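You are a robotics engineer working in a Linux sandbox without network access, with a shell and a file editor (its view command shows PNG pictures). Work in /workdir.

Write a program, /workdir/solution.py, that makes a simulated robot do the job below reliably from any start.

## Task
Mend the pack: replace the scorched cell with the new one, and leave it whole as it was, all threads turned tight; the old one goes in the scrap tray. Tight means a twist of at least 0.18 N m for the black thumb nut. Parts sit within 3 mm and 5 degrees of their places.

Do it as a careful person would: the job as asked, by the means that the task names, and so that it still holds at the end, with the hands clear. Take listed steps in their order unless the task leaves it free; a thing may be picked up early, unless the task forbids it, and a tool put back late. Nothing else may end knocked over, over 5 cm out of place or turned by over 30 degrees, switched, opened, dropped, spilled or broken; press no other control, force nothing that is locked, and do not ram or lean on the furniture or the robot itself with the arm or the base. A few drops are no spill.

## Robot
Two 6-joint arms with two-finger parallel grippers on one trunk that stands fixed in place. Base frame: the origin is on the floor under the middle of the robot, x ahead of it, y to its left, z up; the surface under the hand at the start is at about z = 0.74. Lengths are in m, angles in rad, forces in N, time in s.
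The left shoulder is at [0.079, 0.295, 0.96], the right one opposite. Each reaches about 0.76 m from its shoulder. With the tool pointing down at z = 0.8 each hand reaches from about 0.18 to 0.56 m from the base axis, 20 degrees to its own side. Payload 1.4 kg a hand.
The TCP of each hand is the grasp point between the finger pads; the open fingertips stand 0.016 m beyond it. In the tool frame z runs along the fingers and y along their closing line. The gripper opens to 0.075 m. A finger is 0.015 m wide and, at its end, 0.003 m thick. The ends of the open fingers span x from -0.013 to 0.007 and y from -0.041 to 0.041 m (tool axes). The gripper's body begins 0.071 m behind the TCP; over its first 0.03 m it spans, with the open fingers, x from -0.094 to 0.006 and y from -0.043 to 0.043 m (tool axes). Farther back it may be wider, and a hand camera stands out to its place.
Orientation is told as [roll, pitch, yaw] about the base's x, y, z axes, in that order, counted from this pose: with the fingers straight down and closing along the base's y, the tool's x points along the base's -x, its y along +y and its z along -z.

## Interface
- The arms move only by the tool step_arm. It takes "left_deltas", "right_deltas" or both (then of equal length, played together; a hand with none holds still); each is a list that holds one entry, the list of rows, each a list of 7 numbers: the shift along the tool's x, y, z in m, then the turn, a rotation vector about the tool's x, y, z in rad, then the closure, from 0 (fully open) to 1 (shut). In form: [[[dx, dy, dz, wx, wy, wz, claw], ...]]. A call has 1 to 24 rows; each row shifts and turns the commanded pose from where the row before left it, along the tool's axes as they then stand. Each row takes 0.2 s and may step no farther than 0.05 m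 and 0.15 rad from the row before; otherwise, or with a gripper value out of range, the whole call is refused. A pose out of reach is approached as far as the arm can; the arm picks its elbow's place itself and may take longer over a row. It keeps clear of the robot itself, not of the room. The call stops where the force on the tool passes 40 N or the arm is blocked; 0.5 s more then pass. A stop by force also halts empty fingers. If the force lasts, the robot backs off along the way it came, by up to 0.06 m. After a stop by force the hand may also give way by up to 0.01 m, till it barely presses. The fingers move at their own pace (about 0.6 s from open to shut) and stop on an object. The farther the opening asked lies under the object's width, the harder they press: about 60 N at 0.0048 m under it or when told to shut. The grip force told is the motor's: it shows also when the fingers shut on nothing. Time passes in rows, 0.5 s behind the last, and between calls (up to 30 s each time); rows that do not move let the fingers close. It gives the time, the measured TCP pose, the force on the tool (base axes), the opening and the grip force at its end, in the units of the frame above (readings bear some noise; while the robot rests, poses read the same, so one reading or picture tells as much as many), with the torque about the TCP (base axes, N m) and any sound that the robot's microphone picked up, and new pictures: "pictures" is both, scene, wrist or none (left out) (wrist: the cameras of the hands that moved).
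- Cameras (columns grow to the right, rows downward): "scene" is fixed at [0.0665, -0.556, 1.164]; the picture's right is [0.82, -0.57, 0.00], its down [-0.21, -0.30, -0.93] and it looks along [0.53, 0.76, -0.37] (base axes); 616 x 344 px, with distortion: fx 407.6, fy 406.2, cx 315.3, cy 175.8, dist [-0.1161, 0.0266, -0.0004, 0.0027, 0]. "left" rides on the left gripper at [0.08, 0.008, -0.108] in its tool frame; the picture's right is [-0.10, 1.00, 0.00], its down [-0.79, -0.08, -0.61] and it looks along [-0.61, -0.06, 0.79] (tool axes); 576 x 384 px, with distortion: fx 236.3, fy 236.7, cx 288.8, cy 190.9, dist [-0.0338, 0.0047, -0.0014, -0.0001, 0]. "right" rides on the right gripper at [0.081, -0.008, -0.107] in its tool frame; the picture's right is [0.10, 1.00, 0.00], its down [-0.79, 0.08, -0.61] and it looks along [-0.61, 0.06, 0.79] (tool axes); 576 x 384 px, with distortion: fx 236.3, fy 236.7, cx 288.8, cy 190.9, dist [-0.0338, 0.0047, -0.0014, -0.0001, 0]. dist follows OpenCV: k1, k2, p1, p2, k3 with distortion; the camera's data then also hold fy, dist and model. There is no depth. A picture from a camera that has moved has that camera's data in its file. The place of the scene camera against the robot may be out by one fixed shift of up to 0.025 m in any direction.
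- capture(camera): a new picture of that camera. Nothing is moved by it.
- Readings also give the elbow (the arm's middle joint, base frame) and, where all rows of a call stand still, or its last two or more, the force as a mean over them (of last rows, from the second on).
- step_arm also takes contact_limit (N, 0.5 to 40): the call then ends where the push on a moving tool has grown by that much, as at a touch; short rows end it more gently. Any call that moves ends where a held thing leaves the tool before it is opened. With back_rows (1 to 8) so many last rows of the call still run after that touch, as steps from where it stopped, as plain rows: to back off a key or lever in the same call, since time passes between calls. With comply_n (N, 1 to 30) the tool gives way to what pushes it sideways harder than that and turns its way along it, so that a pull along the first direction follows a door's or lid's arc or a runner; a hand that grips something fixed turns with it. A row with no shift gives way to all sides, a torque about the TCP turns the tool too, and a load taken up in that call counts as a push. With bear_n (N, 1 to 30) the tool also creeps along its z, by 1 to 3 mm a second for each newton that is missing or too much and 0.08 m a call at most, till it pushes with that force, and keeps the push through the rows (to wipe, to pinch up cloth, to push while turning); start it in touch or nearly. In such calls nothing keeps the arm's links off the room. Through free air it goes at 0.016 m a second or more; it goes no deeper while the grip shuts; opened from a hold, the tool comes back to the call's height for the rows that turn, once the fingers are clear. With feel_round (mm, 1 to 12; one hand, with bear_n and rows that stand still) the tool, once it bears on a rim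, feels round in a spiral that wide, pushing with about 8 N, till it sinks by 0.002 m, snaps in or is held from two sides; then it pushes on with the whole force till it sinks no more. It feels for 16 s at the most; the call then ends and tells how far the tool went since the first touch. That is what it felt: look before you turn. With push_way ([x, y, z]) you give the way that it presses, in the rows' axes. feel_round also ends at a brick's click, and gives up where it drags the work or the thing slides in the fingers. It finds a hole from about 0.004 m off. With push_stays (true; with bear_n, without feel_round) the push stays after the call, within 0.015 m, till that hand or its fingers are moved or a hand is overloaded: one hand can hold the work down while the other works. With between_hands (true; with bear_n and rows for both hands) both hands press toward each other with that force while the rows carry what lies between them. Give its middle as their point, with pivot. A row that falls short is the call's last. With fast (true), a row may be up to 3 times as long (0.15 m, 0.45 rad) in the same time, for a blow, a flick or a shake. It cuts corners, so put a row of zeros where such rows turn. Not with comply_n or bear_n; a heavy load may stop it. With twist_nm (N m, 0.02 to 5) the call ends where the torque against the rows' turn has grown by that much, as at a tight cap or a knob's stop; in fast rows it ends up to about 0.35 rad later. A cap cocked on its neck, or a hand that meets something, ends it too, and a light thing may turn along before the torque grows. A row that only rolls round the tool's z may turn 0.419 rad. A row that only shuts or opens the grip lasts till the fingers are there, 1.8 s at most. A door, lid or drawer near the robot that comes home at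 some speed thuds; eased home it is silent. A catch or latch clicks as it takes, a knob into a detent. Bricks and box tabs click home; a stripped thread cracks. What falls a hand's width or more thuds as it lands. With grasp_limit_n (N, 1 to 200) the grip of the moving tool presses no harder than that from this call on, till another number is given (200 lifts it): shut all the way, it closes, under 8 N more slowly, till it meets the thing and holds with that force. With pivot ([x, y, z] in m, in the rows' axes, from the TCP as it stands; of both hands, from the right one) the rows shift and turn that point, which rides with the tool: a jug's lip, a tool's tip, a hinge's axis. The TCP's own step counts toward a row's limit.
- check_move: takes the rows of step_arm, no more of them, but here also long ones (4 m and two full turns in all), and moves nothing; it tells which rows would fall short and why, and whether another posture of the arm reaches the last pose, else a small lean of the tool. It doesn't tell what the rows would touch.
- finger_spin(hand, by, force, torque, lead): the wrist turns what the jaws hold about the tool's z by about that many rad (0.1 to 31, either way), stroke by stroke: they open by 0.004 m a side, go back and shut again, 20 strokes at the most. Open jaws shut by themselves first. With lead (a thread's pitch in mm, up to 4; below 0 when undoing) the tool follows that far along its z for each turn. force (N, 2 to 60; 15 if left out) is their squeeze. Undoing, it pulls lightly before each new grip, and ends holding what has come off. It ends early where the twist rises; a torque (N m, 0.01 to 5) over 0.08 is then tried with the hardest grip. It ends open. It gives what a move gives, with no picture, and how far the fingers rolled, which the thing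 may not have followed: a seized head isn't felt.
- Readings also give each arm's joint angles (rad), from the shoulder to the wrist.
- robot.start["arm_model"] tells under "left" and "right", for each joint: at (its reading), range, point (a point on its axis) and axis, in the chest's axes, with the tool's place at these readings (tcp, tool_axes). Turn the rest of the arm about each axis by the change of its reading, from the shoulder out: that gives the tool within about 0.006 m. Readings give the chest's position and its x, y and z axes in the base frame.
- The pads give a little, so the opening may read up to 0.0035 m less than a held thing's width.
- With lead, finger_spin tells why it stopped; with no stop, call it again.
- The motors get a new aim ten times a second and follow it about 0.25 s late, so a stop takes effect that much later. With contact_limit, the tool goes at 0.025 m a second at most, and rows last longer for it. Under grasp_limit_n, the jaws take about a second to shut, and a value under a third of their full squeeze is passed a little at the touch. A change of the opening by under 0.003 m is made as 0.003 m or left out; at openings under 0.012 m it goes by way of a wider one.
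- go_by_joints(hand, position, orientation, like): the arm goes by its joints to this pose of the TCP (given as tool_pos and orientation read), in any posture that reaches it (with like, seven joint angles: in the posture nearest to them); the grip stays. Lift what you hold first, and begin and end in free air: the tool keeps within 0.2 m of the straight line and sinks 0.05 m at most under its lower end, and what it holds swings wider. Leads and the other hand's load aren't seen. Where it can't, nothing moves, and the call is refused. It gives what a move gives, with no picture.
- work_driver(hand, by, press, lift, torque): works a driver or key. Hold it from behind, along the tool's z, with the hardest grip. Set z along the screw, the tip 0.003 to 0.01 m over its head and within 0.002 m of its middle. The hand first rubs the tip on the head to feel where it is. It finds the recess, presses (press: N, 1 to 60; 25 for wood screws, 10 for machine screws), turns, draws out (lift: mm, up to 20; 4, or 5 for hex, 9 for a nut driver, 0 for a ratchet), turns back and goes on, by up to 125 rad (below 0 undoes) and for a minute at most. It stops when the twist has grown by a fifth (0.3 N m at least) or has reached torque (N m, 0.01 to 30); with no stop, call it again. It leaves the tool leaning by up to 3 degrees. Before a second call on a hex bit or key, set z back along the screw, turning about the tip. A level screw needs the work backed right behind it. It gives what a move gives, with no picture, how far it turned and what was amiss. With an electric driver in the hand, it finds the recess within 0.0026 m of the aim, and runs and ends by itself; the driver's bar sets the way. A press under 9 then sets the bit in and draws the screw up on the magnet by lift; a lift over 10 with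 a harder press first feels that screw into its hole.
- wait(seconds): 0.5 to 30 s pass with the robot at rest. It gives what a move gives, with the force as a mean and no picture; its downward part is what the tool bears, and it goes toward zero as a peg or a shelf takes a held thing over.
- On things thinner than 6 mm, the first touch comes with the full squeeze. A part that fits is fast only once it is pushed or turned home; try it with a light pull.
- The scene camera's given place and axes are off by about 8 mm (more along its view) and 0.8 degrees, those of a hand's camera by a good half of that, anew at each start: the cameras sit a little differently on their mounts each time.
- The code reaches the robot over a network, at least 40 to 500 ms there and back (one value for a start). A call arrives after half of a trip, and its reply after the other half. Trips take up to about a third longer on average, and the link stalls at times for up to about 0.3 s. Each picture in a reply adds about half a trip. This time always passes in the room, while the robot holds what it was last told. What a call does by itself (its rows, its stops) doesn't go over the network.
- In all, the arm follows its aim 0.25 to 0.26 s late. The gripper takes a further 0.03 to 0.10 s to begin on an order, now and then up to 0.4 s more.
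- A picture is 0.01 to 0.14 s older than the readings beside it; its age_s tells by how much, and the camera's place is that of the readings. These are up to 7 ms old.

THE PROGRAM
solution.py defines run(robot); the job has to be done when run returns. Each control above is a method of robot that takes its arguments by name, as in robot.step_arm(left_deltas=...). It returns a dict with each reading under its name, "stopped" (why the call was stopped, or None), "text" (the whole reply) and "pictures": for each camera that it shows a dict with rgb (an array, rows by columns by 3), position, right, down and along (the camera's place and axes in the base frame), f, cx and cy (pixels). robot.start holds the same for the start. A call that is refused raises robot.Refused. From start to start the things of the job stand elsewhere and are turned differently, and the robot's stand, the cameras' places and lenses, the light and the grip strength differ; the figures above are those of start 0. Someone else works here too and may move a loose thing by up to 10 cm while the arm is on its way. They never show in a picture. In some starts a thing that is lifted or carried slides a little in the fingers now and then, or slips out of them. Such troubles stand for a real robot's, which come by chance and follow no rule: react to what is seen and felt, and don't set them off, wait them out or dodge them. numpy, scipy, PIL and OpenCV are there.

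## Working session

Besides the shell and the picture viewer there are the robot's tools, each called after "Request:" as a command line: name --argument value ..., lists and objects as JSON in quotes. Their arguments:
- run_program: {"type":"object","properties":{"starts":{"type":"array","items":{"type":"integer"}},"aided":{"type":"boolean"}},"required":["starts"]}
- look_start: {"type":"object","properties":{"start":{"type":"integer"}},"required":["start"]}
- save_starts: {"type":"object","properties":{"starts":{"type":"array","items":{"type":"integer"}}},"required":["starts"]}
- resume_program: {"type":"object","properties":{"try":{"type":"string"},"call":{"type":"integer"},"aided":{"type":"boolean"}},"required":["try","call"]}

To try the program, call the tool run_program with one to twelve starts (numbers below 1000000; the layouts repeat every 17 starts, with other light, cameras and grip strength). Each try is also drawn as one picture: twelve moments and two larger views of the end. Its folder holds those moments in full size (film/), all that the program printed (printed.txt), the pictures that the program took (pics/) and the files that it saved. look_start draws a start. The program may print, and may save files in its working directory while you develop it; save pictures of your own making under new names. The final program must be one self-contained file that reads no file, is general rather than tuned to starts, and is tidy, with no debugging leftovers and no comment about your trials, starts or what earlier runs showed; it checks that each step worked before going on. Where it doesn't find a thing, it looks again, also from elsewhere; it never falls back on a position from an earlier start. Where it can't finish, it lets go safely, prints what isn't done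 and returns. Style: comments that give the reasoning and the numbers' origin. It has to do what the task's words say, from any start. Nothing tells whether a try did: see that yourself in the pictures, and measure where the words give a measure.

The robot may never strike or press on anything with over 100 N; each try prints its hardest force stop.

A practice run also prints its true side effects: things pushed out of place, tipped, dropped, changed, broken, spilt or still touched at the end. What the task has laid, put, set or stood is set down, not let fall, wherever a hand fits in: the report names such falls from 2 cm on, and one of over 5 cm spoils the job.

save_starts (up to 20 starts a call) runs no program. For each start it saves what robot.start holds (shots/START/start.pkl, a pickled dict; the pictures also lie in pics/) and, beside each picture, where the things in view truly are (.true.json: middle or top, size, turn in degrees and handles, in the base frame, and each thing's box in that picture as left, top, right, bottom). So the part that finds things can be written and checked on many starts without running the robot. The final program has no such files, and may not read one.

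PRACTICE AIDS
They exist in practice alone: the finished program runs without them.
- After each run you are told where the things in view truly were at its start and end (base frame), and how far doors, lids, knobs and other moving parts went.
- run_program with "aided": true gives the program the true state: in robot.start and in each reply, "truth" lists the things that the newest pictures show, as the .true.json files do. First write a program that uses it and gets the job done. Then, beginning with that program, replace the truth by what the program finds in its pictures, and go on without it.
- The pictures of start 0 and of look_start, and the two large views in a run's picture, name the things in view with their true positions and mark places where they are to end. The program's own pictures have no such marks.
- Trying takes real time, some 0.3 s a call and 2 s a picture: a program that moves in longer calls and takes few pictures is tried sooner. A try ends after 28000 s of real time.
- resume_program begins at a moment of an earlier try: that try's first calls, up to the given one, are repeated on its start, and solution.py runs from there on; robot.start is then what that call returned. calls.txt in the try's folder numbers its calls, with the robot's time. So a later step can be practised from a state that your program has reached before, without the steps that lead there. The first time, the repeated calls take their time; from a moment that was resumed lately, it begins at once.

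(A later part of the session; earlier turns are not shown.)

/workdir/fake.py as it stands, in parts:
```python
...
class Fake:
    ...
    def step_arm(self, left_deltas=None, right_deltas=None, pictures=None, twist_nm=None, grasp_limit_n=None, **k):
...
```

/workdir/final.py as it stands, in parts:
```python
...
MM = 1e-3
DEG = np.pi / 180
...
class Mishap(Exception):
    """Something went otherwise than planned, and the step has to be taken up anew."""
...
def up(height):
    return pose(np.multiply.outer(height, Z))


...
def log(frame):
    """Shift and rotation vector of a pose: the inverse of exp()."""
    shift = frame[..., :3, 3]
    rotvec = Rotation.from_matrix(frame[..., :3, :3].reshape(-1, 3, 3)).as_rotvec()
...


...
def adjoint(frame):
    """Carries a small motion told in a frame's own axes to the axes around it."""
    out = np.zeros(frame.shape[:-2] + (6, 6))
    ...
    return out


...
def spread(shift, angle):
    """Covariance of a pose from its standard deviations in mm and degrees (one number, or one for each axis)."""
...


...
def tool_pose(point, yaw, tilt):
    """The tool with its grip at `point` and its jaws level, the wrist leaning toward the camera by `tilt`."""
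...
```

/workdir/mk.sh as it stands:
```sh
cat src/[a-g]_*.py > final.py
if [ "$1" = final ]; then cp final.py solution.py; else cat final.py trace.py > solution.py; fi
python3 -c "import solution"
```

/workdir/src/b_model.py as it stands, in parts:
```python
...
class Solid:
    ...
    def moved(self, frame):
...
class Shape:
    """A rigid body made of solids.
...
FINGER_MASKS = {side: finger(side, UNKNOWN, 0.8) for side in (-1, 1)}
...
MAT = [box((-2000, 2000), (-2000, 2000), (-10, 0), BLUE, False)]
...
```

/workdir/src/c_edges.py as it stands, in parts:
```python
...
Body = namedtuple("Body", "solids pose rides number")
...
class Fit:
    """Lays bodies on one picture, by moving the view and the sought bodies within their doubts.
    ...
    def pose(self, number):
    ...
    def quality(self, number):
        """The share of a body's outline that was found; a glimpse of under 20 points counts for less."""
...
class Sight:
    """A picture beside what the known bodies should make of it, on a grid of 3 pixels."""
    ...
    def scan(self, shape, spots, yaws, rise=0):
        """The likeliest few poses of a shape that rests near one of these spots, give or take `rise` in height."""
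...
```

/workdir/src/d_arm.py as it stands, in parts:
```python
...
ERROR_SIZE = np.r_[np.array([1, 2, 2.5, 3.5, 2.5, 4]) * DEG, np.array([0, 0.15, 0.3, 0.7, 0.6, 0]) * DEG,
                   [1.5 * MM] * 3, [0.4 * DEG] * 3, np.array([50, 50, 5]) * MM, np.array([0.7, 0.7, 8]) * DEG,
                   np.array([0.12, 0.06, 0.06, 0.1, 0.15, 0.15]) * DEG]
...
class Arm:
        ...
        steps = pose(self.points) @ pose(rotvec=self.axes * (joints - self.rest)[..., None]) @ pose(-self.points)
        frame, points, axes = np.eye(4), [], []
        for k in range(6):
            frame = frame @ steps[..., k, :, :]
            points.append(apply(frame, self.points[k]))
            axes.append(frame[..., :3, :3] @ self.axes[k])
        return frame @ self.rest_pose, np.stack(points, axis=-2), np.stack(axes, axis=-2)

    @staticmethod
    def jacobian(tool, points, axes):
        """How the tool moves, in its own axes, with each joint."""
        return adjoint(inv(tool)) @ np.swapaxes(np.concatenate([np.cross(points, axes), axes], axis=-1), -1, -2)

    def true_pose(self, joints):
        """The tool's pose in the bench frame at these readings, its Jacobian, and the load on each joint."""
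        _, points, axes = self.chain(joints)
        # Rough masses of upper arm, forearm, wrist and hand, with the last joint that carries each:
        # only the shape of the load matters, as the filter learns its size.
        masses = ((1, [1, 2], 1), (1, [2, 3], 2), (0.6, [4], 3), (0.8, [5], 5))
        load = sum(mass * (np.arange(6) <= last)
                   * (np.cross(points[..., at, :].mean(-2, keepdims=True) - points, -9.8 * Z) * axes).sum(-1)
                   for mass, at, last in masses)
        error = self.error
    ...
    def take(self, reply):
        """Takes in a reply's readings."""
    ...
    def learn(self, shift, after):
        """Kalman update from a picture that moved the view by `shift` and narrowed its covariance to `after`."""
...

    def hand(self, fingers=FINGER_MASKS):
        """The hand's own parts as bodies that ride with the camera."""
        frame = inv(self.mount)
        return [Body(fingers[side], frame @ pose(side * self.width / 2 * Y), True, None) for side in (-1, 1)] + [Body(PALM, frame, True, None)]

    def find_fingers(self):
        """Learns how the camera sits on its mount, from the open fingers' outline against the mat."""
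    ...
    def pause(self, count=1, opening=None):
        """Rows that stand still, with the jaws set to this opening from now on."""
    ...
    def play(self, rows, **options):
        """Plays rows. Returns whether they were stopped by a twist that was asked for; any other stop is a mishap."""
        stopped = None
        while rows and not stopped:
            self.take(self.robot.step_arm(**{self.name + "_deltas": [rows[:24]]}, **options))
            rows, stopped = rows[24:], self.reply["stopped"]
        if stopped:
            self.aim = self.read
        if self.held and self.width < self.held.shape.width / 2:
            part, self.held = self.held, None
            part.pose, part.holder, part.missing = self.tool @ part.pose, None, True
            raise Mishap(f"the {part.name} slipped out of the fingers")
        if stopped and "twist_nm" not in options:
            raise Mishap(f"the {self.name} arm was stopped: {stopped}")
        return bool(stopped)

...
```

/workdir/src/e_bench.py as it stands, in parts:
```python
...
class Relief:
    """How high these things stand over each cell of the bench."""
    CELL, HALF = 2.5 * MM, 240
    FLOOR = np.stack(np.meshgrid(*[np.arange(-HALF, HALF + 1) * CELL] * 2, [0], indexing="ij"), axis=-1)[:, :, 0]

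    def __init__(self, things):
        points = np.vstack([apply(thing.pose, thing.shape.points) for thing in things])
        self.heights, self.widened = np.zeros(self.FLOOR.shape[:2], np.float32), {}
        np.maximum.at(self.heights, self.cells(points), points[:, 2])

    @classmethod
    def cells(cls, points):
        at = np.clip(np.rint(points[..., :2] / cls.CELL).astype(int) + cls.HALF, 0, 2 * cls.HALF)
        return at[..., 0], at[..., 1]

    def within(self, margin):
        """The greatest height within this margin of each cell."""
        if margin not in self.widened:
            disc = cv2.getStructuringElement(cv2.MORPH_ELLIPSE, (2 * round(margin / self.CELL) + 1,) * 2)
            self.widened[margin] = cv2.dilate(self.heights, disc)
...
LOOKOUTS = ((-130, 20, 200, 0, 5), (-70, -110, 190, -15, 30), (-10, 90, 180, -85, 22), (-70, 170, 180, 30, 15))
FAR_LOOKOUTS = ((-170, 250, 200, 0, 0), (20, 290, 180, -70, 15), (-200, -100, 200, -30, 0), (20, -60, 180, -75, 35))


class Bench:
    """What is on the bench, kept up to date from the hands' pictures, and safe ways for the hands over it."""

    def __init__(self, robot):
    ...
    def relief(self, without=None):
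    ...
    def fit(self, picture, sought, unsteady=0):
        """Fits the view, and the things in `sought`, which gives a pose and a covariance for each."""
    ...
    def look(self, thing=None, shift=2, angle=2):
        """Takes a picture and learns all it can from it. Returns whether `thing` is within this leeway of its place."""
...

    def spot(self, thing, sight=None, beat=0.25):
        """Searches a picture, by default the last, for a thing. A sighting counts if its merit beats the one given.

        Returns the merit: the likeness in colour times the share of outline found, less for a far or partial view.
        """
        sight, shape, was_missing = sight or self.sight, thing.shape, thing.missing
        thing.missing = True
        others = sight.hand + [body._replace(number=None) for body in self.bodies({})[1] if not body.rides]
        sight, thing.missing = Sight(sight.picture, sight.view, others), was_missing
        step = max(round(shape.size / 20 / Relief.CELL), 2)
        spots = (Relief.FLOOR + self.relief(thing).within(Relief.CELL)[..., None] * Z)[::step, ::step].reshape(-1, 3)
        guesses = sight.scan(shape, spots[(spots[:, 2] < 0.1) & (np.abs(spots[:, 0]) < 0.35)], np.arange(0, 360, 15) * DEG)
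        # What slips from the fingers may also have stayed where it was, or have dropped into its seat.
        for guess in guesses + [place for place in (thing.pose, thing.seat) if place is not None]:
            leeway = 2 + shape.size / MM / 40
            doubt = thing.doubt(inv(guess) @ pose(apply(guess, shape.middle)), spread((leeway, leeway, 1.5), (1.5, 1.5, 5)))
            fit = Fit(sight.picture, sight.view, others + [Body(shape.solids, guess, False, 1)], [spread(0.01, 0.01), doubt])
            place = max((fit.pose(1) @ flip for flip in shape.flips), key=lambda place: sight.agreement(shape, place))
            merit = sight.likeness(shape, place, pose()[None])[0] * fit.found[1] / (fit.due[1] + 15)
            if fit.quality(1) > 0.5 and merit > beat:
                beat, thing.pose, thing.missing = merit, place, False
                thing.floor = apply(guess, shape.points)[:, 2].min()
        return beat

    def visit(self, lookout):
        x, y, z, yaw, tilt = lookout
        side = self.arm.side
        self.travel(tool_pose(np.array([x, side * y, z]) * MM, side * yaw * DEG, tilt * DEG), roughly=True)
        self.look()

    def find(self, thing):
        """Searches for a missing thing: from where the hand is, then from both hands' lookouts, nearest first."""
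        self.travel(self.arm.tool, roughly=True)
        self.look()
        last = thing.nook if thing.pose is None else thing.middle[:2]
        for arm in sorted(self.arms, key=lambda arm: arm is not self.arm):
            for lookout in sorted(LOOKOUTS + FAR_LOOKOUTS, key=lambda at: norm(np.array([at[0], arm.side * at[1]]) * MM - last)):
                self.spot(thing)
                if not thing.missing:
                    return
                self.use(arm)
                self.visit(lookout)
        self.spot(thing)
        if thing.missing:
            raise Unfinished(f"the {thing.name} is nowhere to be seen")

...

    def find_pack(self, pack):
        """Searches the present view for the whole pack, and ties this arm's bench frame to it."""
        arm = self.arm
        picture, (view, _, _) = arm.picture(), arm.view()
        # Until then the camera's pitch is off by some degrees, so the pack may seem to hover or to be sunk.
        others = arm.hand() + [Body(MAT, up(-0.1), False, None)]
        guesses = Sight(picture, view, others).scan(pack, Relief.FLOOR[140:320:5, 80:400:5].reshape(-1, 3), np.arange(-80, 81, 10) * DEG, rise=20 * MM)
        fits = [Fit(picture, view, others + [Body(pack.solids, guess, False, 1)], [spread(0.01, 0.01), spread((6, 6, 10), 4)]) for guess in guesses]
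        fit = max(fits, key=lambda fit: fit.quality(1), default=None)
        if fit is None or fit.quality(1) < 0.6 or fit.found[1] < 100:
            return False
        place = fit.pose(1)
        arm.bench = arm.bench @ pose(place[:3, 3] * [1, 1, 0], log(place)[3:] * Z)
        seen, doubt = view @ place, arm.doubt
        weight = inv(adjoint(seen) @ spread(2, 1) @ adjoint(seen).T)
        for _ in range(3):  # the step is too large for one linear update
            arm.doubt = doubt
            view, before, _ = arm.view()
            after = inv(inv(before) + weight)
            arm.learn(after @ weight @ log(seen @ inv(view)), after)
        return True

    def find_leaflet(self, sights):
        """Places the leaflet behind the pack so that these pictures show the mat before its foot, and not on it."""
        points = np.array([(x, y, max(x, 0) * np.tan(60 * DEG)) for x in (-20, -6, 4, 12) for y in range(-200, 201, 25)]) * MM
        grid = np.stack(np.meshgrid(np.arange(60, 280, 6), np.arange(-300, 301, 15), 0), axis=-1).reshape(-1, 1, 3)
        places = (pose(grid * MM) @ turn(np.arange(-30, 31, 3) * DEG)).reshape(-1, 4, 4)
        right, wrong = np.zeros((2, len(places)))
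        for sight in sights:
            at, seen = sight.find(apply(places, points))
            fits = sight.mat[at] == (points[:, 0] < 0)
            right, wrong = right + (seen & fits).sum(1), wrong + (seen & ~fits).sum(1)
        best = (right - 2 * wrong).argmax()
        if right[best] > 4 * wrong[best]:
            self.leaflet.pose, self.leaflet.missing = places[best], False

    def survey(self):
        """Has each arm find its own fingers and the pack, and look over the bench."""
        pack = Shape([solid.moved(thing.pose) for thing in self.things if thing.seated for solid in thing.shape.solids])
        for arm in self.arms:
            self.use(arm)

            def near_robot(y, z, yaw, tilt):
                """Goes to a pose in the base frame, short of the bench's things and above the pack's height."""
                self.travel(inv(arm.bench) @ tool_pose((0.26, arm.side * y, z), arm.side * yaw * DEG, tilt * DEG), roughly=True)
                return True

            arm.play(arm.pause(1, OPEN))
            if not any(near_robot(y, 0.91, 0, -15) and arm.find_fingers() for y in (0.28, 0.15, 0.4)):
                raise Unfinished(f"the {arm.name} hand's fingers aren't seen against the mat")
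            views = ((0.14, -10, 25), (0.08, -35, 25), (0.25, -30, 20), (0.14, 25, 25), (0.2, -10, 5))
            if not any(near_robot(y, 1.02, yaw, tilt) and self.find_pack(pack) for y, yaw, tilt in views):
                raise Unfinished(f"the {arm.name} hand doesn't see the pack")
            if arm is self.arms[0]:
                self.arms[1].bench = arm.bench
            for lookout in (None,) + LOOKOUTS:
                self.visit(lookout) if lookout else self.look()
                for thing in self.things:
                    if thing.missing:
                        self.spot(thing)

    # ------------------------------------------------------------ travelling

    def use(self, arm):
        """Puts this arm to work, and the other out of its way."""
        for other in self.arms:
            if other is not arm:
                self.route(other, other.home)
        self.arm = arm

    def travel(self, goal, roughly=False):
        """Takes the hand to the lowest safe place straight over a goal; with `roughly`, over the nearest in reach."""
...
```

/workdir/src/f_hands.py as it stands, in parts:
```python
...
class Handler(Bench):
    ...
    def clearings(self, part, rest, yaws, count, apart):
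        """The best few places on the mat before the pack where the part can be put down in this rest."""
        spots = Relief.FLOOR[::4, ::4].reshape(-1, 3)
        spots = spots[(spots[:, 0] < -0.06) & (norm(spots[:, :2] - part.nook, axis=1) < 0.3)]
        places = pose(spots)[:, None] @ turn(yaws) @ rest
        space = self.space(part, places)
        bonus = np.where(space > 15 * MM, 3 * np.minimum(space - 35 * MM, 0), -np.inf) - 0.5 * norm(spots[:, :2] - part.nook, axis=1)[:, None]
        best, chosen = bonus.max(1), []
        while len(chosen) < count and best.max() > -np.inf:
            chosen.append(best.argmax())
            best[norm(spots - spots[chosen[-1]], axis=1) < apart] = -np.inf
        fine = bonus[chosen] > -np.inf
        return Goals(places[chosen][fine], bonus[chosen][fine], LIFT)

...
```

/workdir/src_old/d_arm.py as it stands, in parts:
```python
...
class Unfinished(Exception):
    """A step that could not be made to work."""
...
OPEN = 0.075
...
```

```bash
cd /workdir && export OMP_NUM_THREADS=1 OPENBLAS_NUM_THREADS=1; python3 - <<'E'
p='src/e_bench.py'; s=open(p).read()
old=s[s.index("    def find_pack(self, pack):"):s.index("    def find_leaflet(self, sights):")]
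new='''    def find_pack(self, pack):
        """Searches the present view for the whole pack, and ties this arm's bench frame to it."""
        arm = self.arm
        picture, view = arm.picture(), arm.view()[0]
        # Until then the camera's pitch is off by some degrees, so the pack may seem to hover or to be sunk.
        others = arm.hand() + [Body(MAT, up(-0.1), False, None)]
        spots = Relief.spots(12.5 * MM, (0.25, 0.4))
        guesses = Sight(picture, view, others).scan(pack, spots, np.arange(-80, 81, 10) * DEG, rise=20 * MM)
        doubts = [spread(0.01, 0.01), spread((6, 6, 10), 4)]
        fits = [Fit(picture, view, others + [Body(pack.solids, guess, False, 1)], doubts) for guess in guesses]
        fits = [fit for fit in fits if fit.quality(1) > 0.6 and fit.found[1] > 100]
        if fits:
            arm.tie(view @ max(fits, key=lambda fit: fit.quality(1)).pose(1))
        return bool(fits)

'''
s=s.replace(old,new)
old=s[s.index("    def survey(self):"):s.index("    # ------------------------------------------------------------ travelling")]
new='''    def survey(self):
        """Finds the pack from afar, has each arm find its own fingers and the pack from near, and searches the bench."""
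        pack = Shape([solid.moved(thing.pose) for thing in self.things if thing.seated for solid in thing.shape.solids])
        left, right = self.arms
        self.use(left)
        for view in FIRST_VIEWS:
            self.go_to(view, inv(left.bench))
            if self.find_pack(pack):
                break
        else:
            raise Unfinished("the pack is nowhere to be seen")
        right.bench, sights = left.bench, []
        for arm in self.arms:
            self.use(arm)
            for lookout in LOOKOUTS + FAR_LOOKOUTS:
                self.go_to(lookout)
                if arm.find_fingers() and self.find_pack(pack):
                    break
            else:
                raise Unfinished(f"the {arm.name} hand doesn't see its fingers and the pack")
            sights += [self.visit(lookout) for lookout in LOOKOUTS]
        self.find_leaflet(sights)
        for thing in (self.holder, self.tray, self.new_cell):
            merit = SIGHTED
            for sight in sights:
                merit = self.spot(thing, sight, merit)

'''
s=s.replace(old,new)
old=s[s.index("    def visit(self, lookout):"):s.index("    def find(self, thing):")]
new='''    def go_to(self, lookout, frame=pose()):
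        x, y, z, yaw, tilt = lookout
        side = self.arm.side
        self.travel(frame @ tool_pose(np.array([x, side * y, z]) * MM, side * yaw * DEG, tilt * DEG), roughly=True)
        if self.arm.claw and not self.arm.held:
            self.arm.play(self.arm.pause(1, OPEN))

    def visit(self, lookout):
        self.go_to(lookout)
        self.look()
        return self.sight

'''
s=s.replace(old,new)
s=s.replace("def spot(self, thing, sight=None, beat=0.25):","def spot(self, thing, sight=None, beat=SIGHTED):")
s=s.replace('''        step = max(round(shape.size / 20 / Relief.CELL), 2)
        spots = (Relief.FLOOR + self.relief(thing).within(Relief.CELL)[..., None] * Z)[::step, ::step].reshape(-1, 3)
        guesses = sight.scan(shape, spots[(spots[:, 2] < 0.1) & (np.abs(spots[:, 0]) < 0.35)], np.arange(0, 360, 15) * DEG)
''','''        spots = Relief.spots(max(shape.size / 20, 5 * MM), (0.35, 0.6))
        spots[:, 2] = self.relief(thing).within(Relief.CELL)[Relief.cells(spots)]
        guesses = sight.scan(shape, spots[spots[:, 2] < 0.1], np.arange(0, 360, 15) * DEG)
''')
s=s.replace('''    @classmethod
    def cells(cls, points):''','''    @staticmethod
    def spots(step, reach):
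        """A grid of points on the mat, as far out along x and y as `reach`."""
        return np.stack(np.meshgrid(*(np.arange(-end, end, step) for end in reach), 0.0), axis=-1).reshape(-1, 3)

    @classmethod
    def cells(cls, points):''')
s=s.replace('''FAR_LOOKOUTS = ((-170, 250, 200, 0, 0), (20, 290, 180, -70, 15), (-200, -100, 200, -30, 0), (20, -60, 180, -75, 35))
''','''FAR_LOOKOUTS = ((-170, 250, 200, 0, 0), (20, 290, 180, -70, 15), (-200, -100, 200, -30, 0), (20, -60, 180, -75, 35))
# These are told in the base frame. They stay over the bench's near edge and well above the pack's height.
FIRST_VIEWS = tuple((260, y, 1020, yaw, tilt) for y, yaw, tilt in
                    ((140, -10, 25), (80, -35, 25), (250, -30, 20), (140, 25, 25), (100, 0, 10), (0, -20, 20)))
SIGHTED = 0.28  # the merit from which a sighting counts; a thing in plain view gets 0.35 to 0.8
''')
open(p,'w').write(s)

p='src/d_arm.py'; s=open(p).read()
s=s.replace('''    def hand(self, fingers=FINGER_MASKS):''','''    def tie(self, seen):
        """Starts the filter anew from one view of the bench frame, good to about 2 mm and a degree."""
        self.error = np.zeros(30)
        place = self.tool @ self.mount @ seen
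        self.bench = self.bench @ pose(place[:3, 3] * [1, 1, 0], log(place)[3:] * Z)
        weight = inv(adjoint(seen) @ spread(2, 1) @ adjoint(seen).T)
        for _ in range(3):  # the step is too large for one linear update
            self.doubt = np.diag(ERROR_SIZE ** 2)
            view, before, _ = self.view()
            after = inv(inv(before) + weight)
            self.learn(after @ weight @ log(seen @ inv(view)), after)

    def hand(self, fingers=FINGER_MASKS):''')
s=s.replace('''            self.take(self.robot.step_arm(**{self.name + "_deltas": [rows[:24]]}, **options))
            rows, stopped = rows[24:], self.reply["stopped"]
''','''            try:
                self.take(self.robot.step_arm(**{self.name + "_deltas": [rows[:24]]}, **options))
            except self.robot.Refused as refusal:
                self.aim = self.read
                raise Mishap(f"a move was refused: {refusal}") from None
            rows, stopped = rows[24:], self.reply["stopped"]
''')
open(p,'w').write(s)

p='src/f_hands.py'; s=open(p).read()
s=s.replace('''        spots = Relief.FLOOR[::4, ::4].reshape(-1, 3)
''','''        spots = Relief.spots(10 * MM, (0.3, 0.4))
''')
open(p,'w').write(s)
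E
sh mk.sh; cat fake.py
```

```text
"""Kinematic stand-in for the robot, with pictures ray-cast from the program's own shapes."""
import pickle, json, sys, os, time, numpy as np
src = open('/workdir/final.py').read() + open('/workdir/trace.py').read()
exec(compile(src, '/workdir/solution.py', 'exec'))
def truth(start):
    out = {}
    for c in ('scene', 'left', 'right'):
        for t in json.load(open(f'/workdir/shots/{start}/pics/000_{c}.true.json'))['things']:
            out.setdefault(t['name'], t)
    return out
NEW = {0:(.076,.211),1:(-.04,.166),2:(.089,.087),3:(.059,.187),4:(-.095,.208),5:(.095,.09),6:(-.022,.173),7:(-.118,.002),8:(-.094,.313),9:(.077,.164),10:(.091,-.05),11:(.077,.2),12:(.087,.176),13:(-.059,.2),14:(-.114,.054),15:(-.134,.127),16:(-.069,.153)}
class Fake:
    class Refused(Exception): pass
    def __init__(self, start, seed=0, leaflet=None, slip=0.0, mover=0.0):
        self.rng = np.random.default_rng(seed); self.slip, self.mover = slip, mover
        self.start = pickle.load(open(f'/workdir/shots/{start}/start.pkl', 'rb'))
        for p in self.start['pictures'].values(): p['dist'] = np.zeros(5)
        t = truth(start); b = t['five-cell pack base']
        self.bench = pose(b['centre'][:2] + [0.74], np.radians(b['yaw'] + 90) * Z)
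        w = self.w = Bench(self)
        w.cells[1].shape = SCORCHED_CELL; w.cells[1].name = 'old'
        w.tray.pose = pose((0, -0.27, 0)); w.scenery[1].pose = pose((0, 0.24, 0))
        w.scenery[0].pose = leaflet if leaflet is not None else pose((0.17, 0, 0))
        c = pose(NEW[start % 17] + (0,))
        if start % 17 in (5, 16):
            c = c @ turn(np.radians({5: -89, 16: 41}[start % 17] + 90)) @ up(0.013) @ turn(np.pi / 2, X) @ up(-0.0325)
        w.new_cell.pose = c
        for a in w.arms:
            a.bench = self.bench
            a.error = self.rng.standard_normal(30) * ERROR_SIZE * 0.6; a.error[FRAME] = 0; a.error[PLAY] = 0
            a.truemount = a.mount @ exp(self.rng.standard_normal(6) * np.r_[[0.002] * 3, [0.003] * 3])
        for n in w.nuts: n.thread = True
        self.clock, self.torque, self.events = 0.0, 0.0, []
    def ik(self, a, goal, q):
        for _ in range(12):
            tool, p, ax = a.chain(q)
            J = a.jacobian(tool, p, ax); e = log(inv(tool) @ goal)
            if np.abs(e).max() < 1e-6: break
            q = np.clip(q + np.linalg.solve(J.T @ J + 1e-6 * np.eye(6), J.T @ e), a.low - np.eye(6)[2] * .3, a.high)
        return q
    def support(self, t, place):
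        """least height of the lowest point"""
        pts = apply(place, t.shape.sparse); low = pts[:, 2].min(); mid = apply(place, t.shape.middle)
        if abs(mid[0]) < 0.03 and abs(mid[1]) < 0.11 and place[2, 2] > 0.9:
            seat = t.seat if t.seat is not None else self.w.cells[1].seat
            if t.shape is NUT: seat = pose((0, np.sign(mid[1]) * 0.087, NUT_FREE))
            off = norm((apply(place, t.shape.keys) - apply(seat, t.shape.keys))[:, :2], axis=1).max()
            s = seat[2, 3] + (t.shape.entry if off > 1.5 * MM and low > seat[2, 3] + t.shape.entry - 1.5 * MM and not getattr(t, 'inside', False) else 0)
            t.inside = s == seat[2, 3] and low < s + t.shape.entry - 0.5 * MM
            return s - low, seat
        q = apply(inv(self.w.tray.pose), mid)
        return (0.004 if abs(q[0]) < .05 and abs(q[1]) < .07 else 0) - low, None
    def release(self, a, t):
        gap, seat = self.support(t, t.pose)
        if gap < -0.004: self.events.append(f'{t.name} fell {-gap * 1000:.0f}')
        if seat is not None and t.inside or t.shape is NUT and seat is not None and gap > -0.001:
            t.pose = seat if t.shape is not NUT else pose(seat[:3, 3]); t.thread = t.shape is NUT
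        elif seat is not None:
            t.pose = t.shape.laid(pose((-0.07, 0, 0)) @ t.pose, 0)
        else:
            t.pose = t.shape.laid(t.pose, apply(t.pose, t.shape.sparse)[:, 2].min() + gap)
        a.held = None
    def step_arm(self, left_deltas=None, right_deltas=None, pictures=None, twist_nm=None, grasp_limit_n=None, **k):
        a = self.w.arms[0 if left_deltas else 1]
        rows = np.array((left_deltas or right_deltas)[0]); stopped = None
        assert len(rows) <= 24 and norm(rows[:, :3], axis=1).max() <= 0.05 and norm(rows[:, 3:6], axis=1).max() <= 0.15, rows
        self.clock += 0.2 * len(rows) + 0.75
        relief = Relief([t for t in self.w.things if t is not a.held])
        for row in rows:
            before = a.tool
            a.aim = a.aim @ exp(row[:6])
            a.joints = self.ik(a, a.aim, a.joints)
            want = (1 - row[6]) * OPEN
            t = a.held
            if t is not None and want > t.shape.width:
                if not getattr(t, 'thread', False): self.release(a, t)
                a.held = t = None
            if t is None:
                near = sorted([t for t in self.w.things if isinstance(t.shape, Part) and norm(apply(t.pose, t.shape.grip * Z) - apply(a.tool, GRIP)) < 0.008], key=lambda t: -t.shape.width)
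                if near and want < near[0].shape.width <= a.width + 1e-6:
                    t = a.held = near[0]; a.width = t.shape.width
                    rel = inv(a.tool) @ t.pose
                    t.rel = pose(-apply(rel, t.shape.grip * Z)[1] * Y) @ rel; t.inside = t.pose[2, 3] > 0.01; t.over = 0
                else: a.width = want
            self.torque = 0
            if t is not None and getattr(t, 'thread', False):
                t.over += log(a.tool @ inv(before))[5]
                h = t.pose[2, 3] + t.over / TURN * PITCH
                t.pose[2, 3] = max(h, NUT_SEAT); t.over = min(h - NUT_SEAT, 0) / PITCH * TURN
                self.torque = min(-t.over * 0.6, 0.56); t.tight = self.torque
                if twist_nm and self.torque > twist_nm: stopped = 'twist'; break
                if h > NUT_FREE: t.thread = False; t.inside = True
            elif t is not None:
                gap = self.support(t, a.tool @ t.rel)[0]
                if gap > 0: a.joints = self.ik(a, up(gap) @ a.aim, a.joints)
                t.pose = a.tool @ t.rel
                if gap < -0.03 and self.rng.random() < self.slip:
                    if self.rng.random() < 0.5:
                        t.rel = pose((self.rng.normal() * 0.002, 0, 0.002)) @ turn(self.rng.normal() * 0.08, Y, GRIP) @ t.rel; self.events.append(f'{t.name} slid')
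                    else:
                        self.events.append(f'{t.name} slipped'); self.release(a, t); a.width = 0
                        if t.shape.is_round and t.shape is not NUT: t.pose = t.shape.laid(pose(t.pose[:3, 3]) @ turn(self.rng.random() * 6) @ turn(1.5, X), 0)
                        stopped = 'the held thing left the tool'; break
            if a.held is None and abs(row[:3]).max() > 0.02 and self.rng.random() < self.mover:
                loose = [t for t in self.w.things if isinstance(t.shape, Part) and t.pose[2, 3] < 0.02 and abs(t.pose[0, 3]) > 0.03 and apply(a.tool, GRIP)[2] > 0.09]
                if loose:
                    t = loose[self.rng.integers(len(loose))]
                    new = pose(np.r_[self.rng.uniform(-0.07, 0.07, 2), 0]) @ t.pose
                    if Relief([o for o in self.w.things if o is not t]).gap(new[None], t.shape.sparse, 0.015)[0] > -0.001:
                        t.pose = new; self.events.append(f'{t.name} moved')
            others = Relief([t for t in self.w.things if t is not a.held]) if False else relief
            g = min(others.gap(a.tool[None], BODY_POINTS, 0.001)[0], 1)
            if g < 0: self.events.append(f'body hit {g * 1000:.0f} at {_hand(a.tool)}')
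        if stopped: a.aim = a.chain(a.joints)[0]
        r = dict(stopped=stopped, text='', clock=self.clock, pictures={})
        for b in self.w.arms:
            read = b.chain(b.joints)[0]; n = b.name
            r.update({n + '_tool_pos': read[:3, 3], n + '_orientation': Rotation.from_matrix((read @ DOWN)[:3, :3]).as_euler('xyz'), n + '_grip_width': b.width,
                      n + '_joint angles': np.insert(b.joints, 2, 0).round(3), n + '_force': [0., 0., 0.], n + '_torque': [0, 0, round(self.torque, 2)]})
        if pictures: r['pictures'][a.name] = self.render(a)
        return r
    def render(self, a):
        d = dict(self.start['pictures'][a.name])
        u, v = np.meshgrid(np.arange(576), np.arange(384))
        rays = np.stack([(u - d['cx']) / d['f'], (v - d['cy']) / d['fy'], np.ones(u.shape)], -1).reshape(-1, 3)
        frame = inv(a.truemount)
        bodies = [Body(t.shape.solids, t.pose, False, None) for t in self.w.things] + [Body(MAT, pose(), False, None)]
        bodies += [Body(FINGERS[s], frame @ pose(s * a.width / 2 * Y), True, None) for s in (-1, 1)] + [Body(PALM, frame, True, None)]
        rgb = first_hits(in_camera(bodies, inv(a.tool @ a.truemount)), rays)[1].reshape(384, 576, 3)
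        rgb[rgb < 0] = 50
        rgb = cv2.GaussianBlur((rgb / 128) ** 1.9, (0, 0), 0.8) ** (1 / 1.9) * 128 + self.rng.normal(0, 2, rgb.shape)
        cam = a.chain(a.joints)[0] @ a.mount
        d.update(rgb=np.clip(rgb, 0, 255).astype(np.uint8), position=cam[:3, 3], right=cam[:3, 0], down=cam[:3, 1], along=cam[:3, 2])
        return d
if __name__ == '__main__':
    start = int(sys.argv[1]); opts = eval('dict(' + ' '.join(sys.argv[2:]) + ')')
    leaflets = pickle.load(open('/workdir/leaflets.pkl', 'rb')) if os.path.exists('/workdir/leaflets.pkl') else {}
    os.makedirs(f'/workdir/fk/{start}', exist_ok=True); os.chdir(f'/workdir/fk/{start}')
    f = Fake(start, leaflet=leaflets.get(start % 17), **opts); t0 = time.time()
    run(f)
    print('start', start, 'clock', round(f.clock), 'real', round(time.time() - t0), 'pictures', _T['n'], f.events[:12])
    print([(t.name, _p(t.pose), round(getattr(t, 'tight', 0), 2)) for t in f.w.things if t.shape is NUT or t.name in ('old', 'new cell', 'cover', 'contact strip')])
```

```bash
cd /workdir && export OMP_NUM_THREADS=1 OPENBLAS_NUM_THREADS=1; sed -i 's/np.radians({5: -89, 16: 41}\[start % 17\] + 90)/np.radians({5: 91, 16: 41}[start % 17])/' fake.py; time python3 fake.py 0 "seed=1"; grep -v '   \. \|  fit' fk/0/note.txt | cut -c1-170 | grep -v 'look#' | head -120
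```

```text
The pack is mended.
start 0 clock 1107 real 138 pictures 126 []
[('old', '[0.0 -270.0 4.0 | 0.0 -0.0 45.0]', 0), ('contact strip', '[0.0 0.0 77.0 | 0.0 0.0 0.0]', 0), ('cover', '[0.0 0.0 71.0 | 0.0 0.0 0.0]', 0), ('left nut', '[0.0 87.0 96.0 | 0.0 0.0 0.0]', np.float64(0.41)), ('right nut', '[0.0 -87.0 96.0 | 0.0 0.0 0.0]', np.float64(0.41)), ('new cell', '[0.0 -30.0 12.0 | 0.0 0.0 0.0]', 0)]
   0.0 c0    persist(look over the bench, outer)
   0.0 c0     survey()
   0.0 c0      use(left)
   4.7 c2      find_pack(<__main__.Shape object at 0x7f100981db50>)
   5.7 c3      -> True
   5.7 c3      use(left)
   8.4 c5      find_fingers()
   9.3 c6      -> True
   9.3 c6      find_pack(<__main__.Shape object at 0x7f100981db50>)
  10.2 c7      -> True
  22.6 c15     use(right)
  29.4 c17     find_fingers()
  30.3 c18     -> True
  30.3 c18     find_pack(<__main__.Shape object at 0x7f100981db50>)
  31.2 c19     -> True
  43.9 c27     spot cell holder 0.56 [0.4 240.7 -0.3 | 0.4 -0.1 -90.0] cpu 1.1
  43.9 c27     spot cell holder 0.56 [0.4 240.7 -0.3 | 0.4 -0.1 -90.0] cpu 0.8
  43.9 c27     spot cell holder 0.56 [0.4 240.7 -0.3 | 0.4 -0.1 -90.0] cpu 0.8
  43.9 c27     spot cell holder 0.56 [0.4 240.7 -0.3 | 0.4 -0.1 -90.0] cpu 0.7
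  43.9 c27     spot cell holder 0.56 [0.4 240.7 -0.3 | 0.4 -0.1 -90.0] cpu 1.0
  43.9 c27     spot cell holder 0.56 [0.4 240.7 -0.3 | 0.4 -0.1 -90.0] cpu 0.8
  43.9 c27     spot cell holder 0.56 [0.4 240.7 -0.3 | 0.4 -0.1 -90.0] cpu 0.7
  43.9 c27     spot cell holder 0.56 [0.4 240.7 -0.3 | 0.4 -0.1 -90.0] cpu 0.8
  43.9 c27     spot scrap tray 0.61 [0.1 -270.1 -0.3 | 0.1 -0.0 0.1] cpu 0.9
  43.9 c27     spot scrap tray 0.61 [0.3 -270.4 -0.5 | -0.1 0.0 0.0] cpu 1.0
  43.9 c27     spot scrap tray 0.61 [0.3 -270.4 -0.5 | -0.1 0.0 0.0] cpu 0.8
  43.9 c27     spot scrap tray 0.61 [0.3 -270.4 -0.5 | -0.1 0.0 0.0] cpu 0.3
  43.9 c27     spot scrap tray 0.65 [-0.2 -270.1 -0.2 | -0.1 -0.2 0.2] cpu 1.0
  43.9 c27     spot scrap tray 0.65 [-0.2 -270.1 -0.2 | -0.1 -0.2 0.2] cpu 0.3
  43.9 c27     spot scrap tray 0.65 [-0.2 -270.1 -0.2 | -0.1 -0.2 0.2] cpu 0.3
  43.9 c27     spot scrap tray 0.66 [0.0 -270.2 -0.0 | -0.1 0.0 -0.1] cpu 0.9
  43.9 c27     spot new cell 0.64 [76.5 211.7 -0.0 | -0.0 0.3 -15.8] cpu 1.0
  43.9 c27     spot new cell 0.64 [76.5 211.7 -0.0 | -0.0 0.3 -15.8] cpu 0.7
  43.9 c27     spot new cell 0.64 [76.5 211.7 -0.0 | -0.0 0.3 -15.8] cpu 0.8
  43.9 c27     spot new cell 0.64 [76.5 211.7 -0.0 | -0.0 0.3 -15.8] cpu 0.7
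  43.9 c27     spot new cell 0.64 [76.5 211.7 -0.0 | -0.0 0.3 -15.8] cpu 1.1
  43.9 c27     spot new cell 0.64 [76.5 211.7 -0.0 | -0.0 0.3 -15.8] cpu 0.8
  43.9 c27     spot new cell 0.64 [76.5 211.7 -0.0 | -0.0 0.3 -15.8] cpu 0.9
  43.9 c27     spot new cell 0.64 [76.5 211.7 -0.0 | -0.0 0.3 -15.8] cpu 0.8
  43.9 c27    -> None  cpu 30.3
  43.9 c27   -> None  cpu 30.3
  43.9 c27   persist(stand the new cell up, put_aside, new cell)
  43.9 c27   persist(take off the left nut, take_off, left nut)
  43.9 c27    unscrew(left nut)
  43.9 c27     plan_strokes(left nut)
  43.9 c27     -> Strokes(left tilt 25 -100..70)
  43.9 c27     use(left)
  61.4 c36     nut_height(left nut)
  62.4 c37     -> 0.0960
 106.6 c49     nut_height(left nut)
 107.5 c50     -> 0.0978
 151.7 c62     nut_height(left nut)
 152.6 c63     -> 0.0995
 196.8 c75     nut_height(left nut)
 197.8 c76     -> 0.1013
 208.8 c79     nut_height(left nut)
 209.8 c80     -> 0.1018
 215.7 c82     lift_off(left nut)
 219.7 c86     -> True
 219.7 c86    -> None  cpu 9.0
 219.7 c86    fetch(left nut, Goals(20))
 219.7 c86     best_goal(left nut, Goals(20))
 219.7 c86     -> [-100.0 150.0 0.0 | 0.0 0.0 -75.0]
 219.7 c86    -> [-100.0 150.0 0.0 | 0.0 0.0 -75.0]
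 219.7 c86    set_down(left nut, [-100.0 150.0 0.0 | 0.0 0.0 -75.0])
 227.0 c91     lower([-100.0 150.0 0.0 | 0.0 0.0 -75.0], array(7,))
 232.7 c97     -> -0.0002
 232.7 c97     let_go(0.0000)
 234.6 c99   -> None  cpu 10.5
 234.6 c99   persist(take off the right nut, take_off, right nut)
 234.6 c99    unscrew(right nut)
 234.6 c99     plan_strokes(right nut)
 234.6 c99     -> Strokes(left tilt 45 -95..35)
 247.8 c107    nut_height(right nut)
 248.8 c108    -> 0.0961
 285.0 c120    nut_height(right nut)
 285.9 c121    -> 0.0975
 322.1 c133    nut_height(right nut)
 323.1 c134    -> 0.0988
 359.3 c146    nut_height(right nut)
 360.2 c147    -> 0.1001
 396.4 c159    nut_height(right nut)
 397.4 c160    -> 0.1015
 406.4 c163    nut_height(right nut)
 407.4 c164    -> 0.1018
 412.3 c166    lift_off(right nut)
 416.3 c170    -> True
 416.3 c170   -> None  cpu 16.7
 416.3 c170   fetch(right nut, Goals(20))
 416.3 c170    best_goal(right nut, Goals(20))
 416.3 c170    -> [-100.0 -150.0 0.0 | 0.0 0.0 -30.0]
 416.3 c170   -> [-100.0 -150.0 0.0 | 0.0 0.0 -30.0]
 416.3 c170   set_down(right nut, [-100.0 -150.0 0.0 | 0.0 0.0 -30.0])
 422.6 c175    lower([-100.0 -150.0 0.0 | 0.0 0.0 -30.0], array(7,))
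 428.5 c181    -> -0.0000
 428.5 c181    let_go(0.0000)
 430.4 c183  -> None  cpu 18.3
 430.4 c183  persist(take off the cover, take_off, cover)
 430.4 c183   fetch(cover, Goals(53))
 430.4 c183    pick(cover, <0.0 0.0 13.0 yaw -90 tilt 35 roll 0>)
 448.3 c197    -> None  cpu 2.3
 448.3 c197    best_goal(cover, Goals(53))
 448.3 c197    -> [-170.0 0.0 0.0 | 0.0 0.0 20.0]
 448.3 c197   -> [-170.0 0.0 0.0 | 0.0 0.0 20.0]  cpu 2.8
 448.3 c197   set_down(cover, [-170.0 0.0 0.0 | 0.0 0.0 20.0])
 455.5 c202    lower([-170.0 0.0 0.0 | 0.0 0.0 20.0], array(7,))
 461.4 c208    -> -0.0001
 461.4 c208    let_go(0.0000)
 463.3 c210   -> None  cpu 3.8
 463.3 c210  -> None  cpu 6.6
 463.3 c210  persist(take off the contact strip, take_off, contact strip)
 463.3 c210   fetch(contact strip, Goals(27))
 463.3 c210    pick(contact strip, <0.0 0.0 12.0 yaw -90 tilt 30 roll 0>)
 478.6 c223    -> None  cpu 2.9
 478.6 c223    best_goal(contact strip, Goals(27))
 478.6 c223    -> [-120.0 50.0 0.0 | 0.0 0.0 20.0]
 478.6 c223   -> [-120.0 50.0 0.0 | 0.0 0.0 20.0]  cpu 3.1
 478.6 c223   set_down(contact strip, [-120.0 50.0 0.0 | 0.0 0.0 20.0])
 485.4 c228    lower([-120.0 50.0 0.0 | 0.0 0.0 20.0], array(7,))
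 491.1 c234    -> -0.0000
real	2m20.459s
user	2m15.052s
sys	0m5.375s
```

Request:
run_program --starts '[18]' --aided true

```text
start 18: the program ran to its end; ended at 705 s after 345 calls; force stops 0; side effects: none; picture: runs/020_start18/film.png
truly, at the start (base frame, m): green cell middle [0.49, 0.16, 0.784], turned -90.0 degrees; green cell middle [0.49, 0.13, 0.784], turned -90.0 degrees; green cell middle [0.49, 0.1, 0.784], turned -90.0 degrees; new cell middle [0.45, 0.266, 0.772], turned 69.0 degrees; green cell middle [0.49, 0.04, 0.784], turned -90.0 degrees; pack cover middle [0.49, 0.1, 0.824], turned -90.0 degrees; black thumb nut middle [0.49, 0.187, 0.844], turned -90.0 degrees; black thumb nut middle [0.49, 0.013, 0.844], turned -90.0 degrees; scorched cell middle [0.49, 0.07, 0.784], turned -90.0 degrees; scrap top [0.49, -0.17, 0.744], turned -90.0 degrees; five-cell pack base middle [0.49, 0.1, 0.797], turned -90.0 degrees; scrap tray middle [0.49, -0.17, 0.757], turned -90.0 degrees
truly, at the end (base frame, m): green cell middle [0.489, 0.16, 0.784], turned -90.0 degrees; green cell middle [0.49, 0.13, 0.784], turned -90.0 degrees; green cell middle [0.49, 0.1, 0.784], turned -90.0 degrees; new cell middle [0.45, 0.266, 0.772], turned 69.0 degrees; green cell middle [0.49, 0.04, 0.784], turned -90.0 degrees; contact strip middle [0.491, 0.1, 0.824], turned -90.0 degrees; pack cover middle [0.322, 0.099, 0.752], turned -70.0 degrees; black thumb nut middle [0.381, 0.249, 0.748], turned -74.0 degrees; black thumb nut middle [0.391, -0.05, 0.748], turned -58.0 degrees; scorched cell middle [0.49, 0.07, 0.784], turned -90.0 degrees; scrap top [0.49, -0.17, 0.744], turned -90.0 degrees
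While trying to take off the left nut: the left nut isn't where it was.
While trying to take off the contact strip: the contact strip isn't where it was.
While trying to take off the contact strip: the contact strip isn't where it was.
While trying to take off the contact strip: the contact strip isn't where it was.
While trying to take off the contact strip: the contact strip isn't where it was.
While trying to take off the contact strip: the contact strip isn't where it was.
While trying to take off the contact strip: the contact strip isn't where it was.
While trying to take off the contact strip: the contact strip isn't where it was.
While trying to take off the contact strip: the contact strip isn't where it was.
Not done: could not take off the contact strip, as it went wrong eight times.
```

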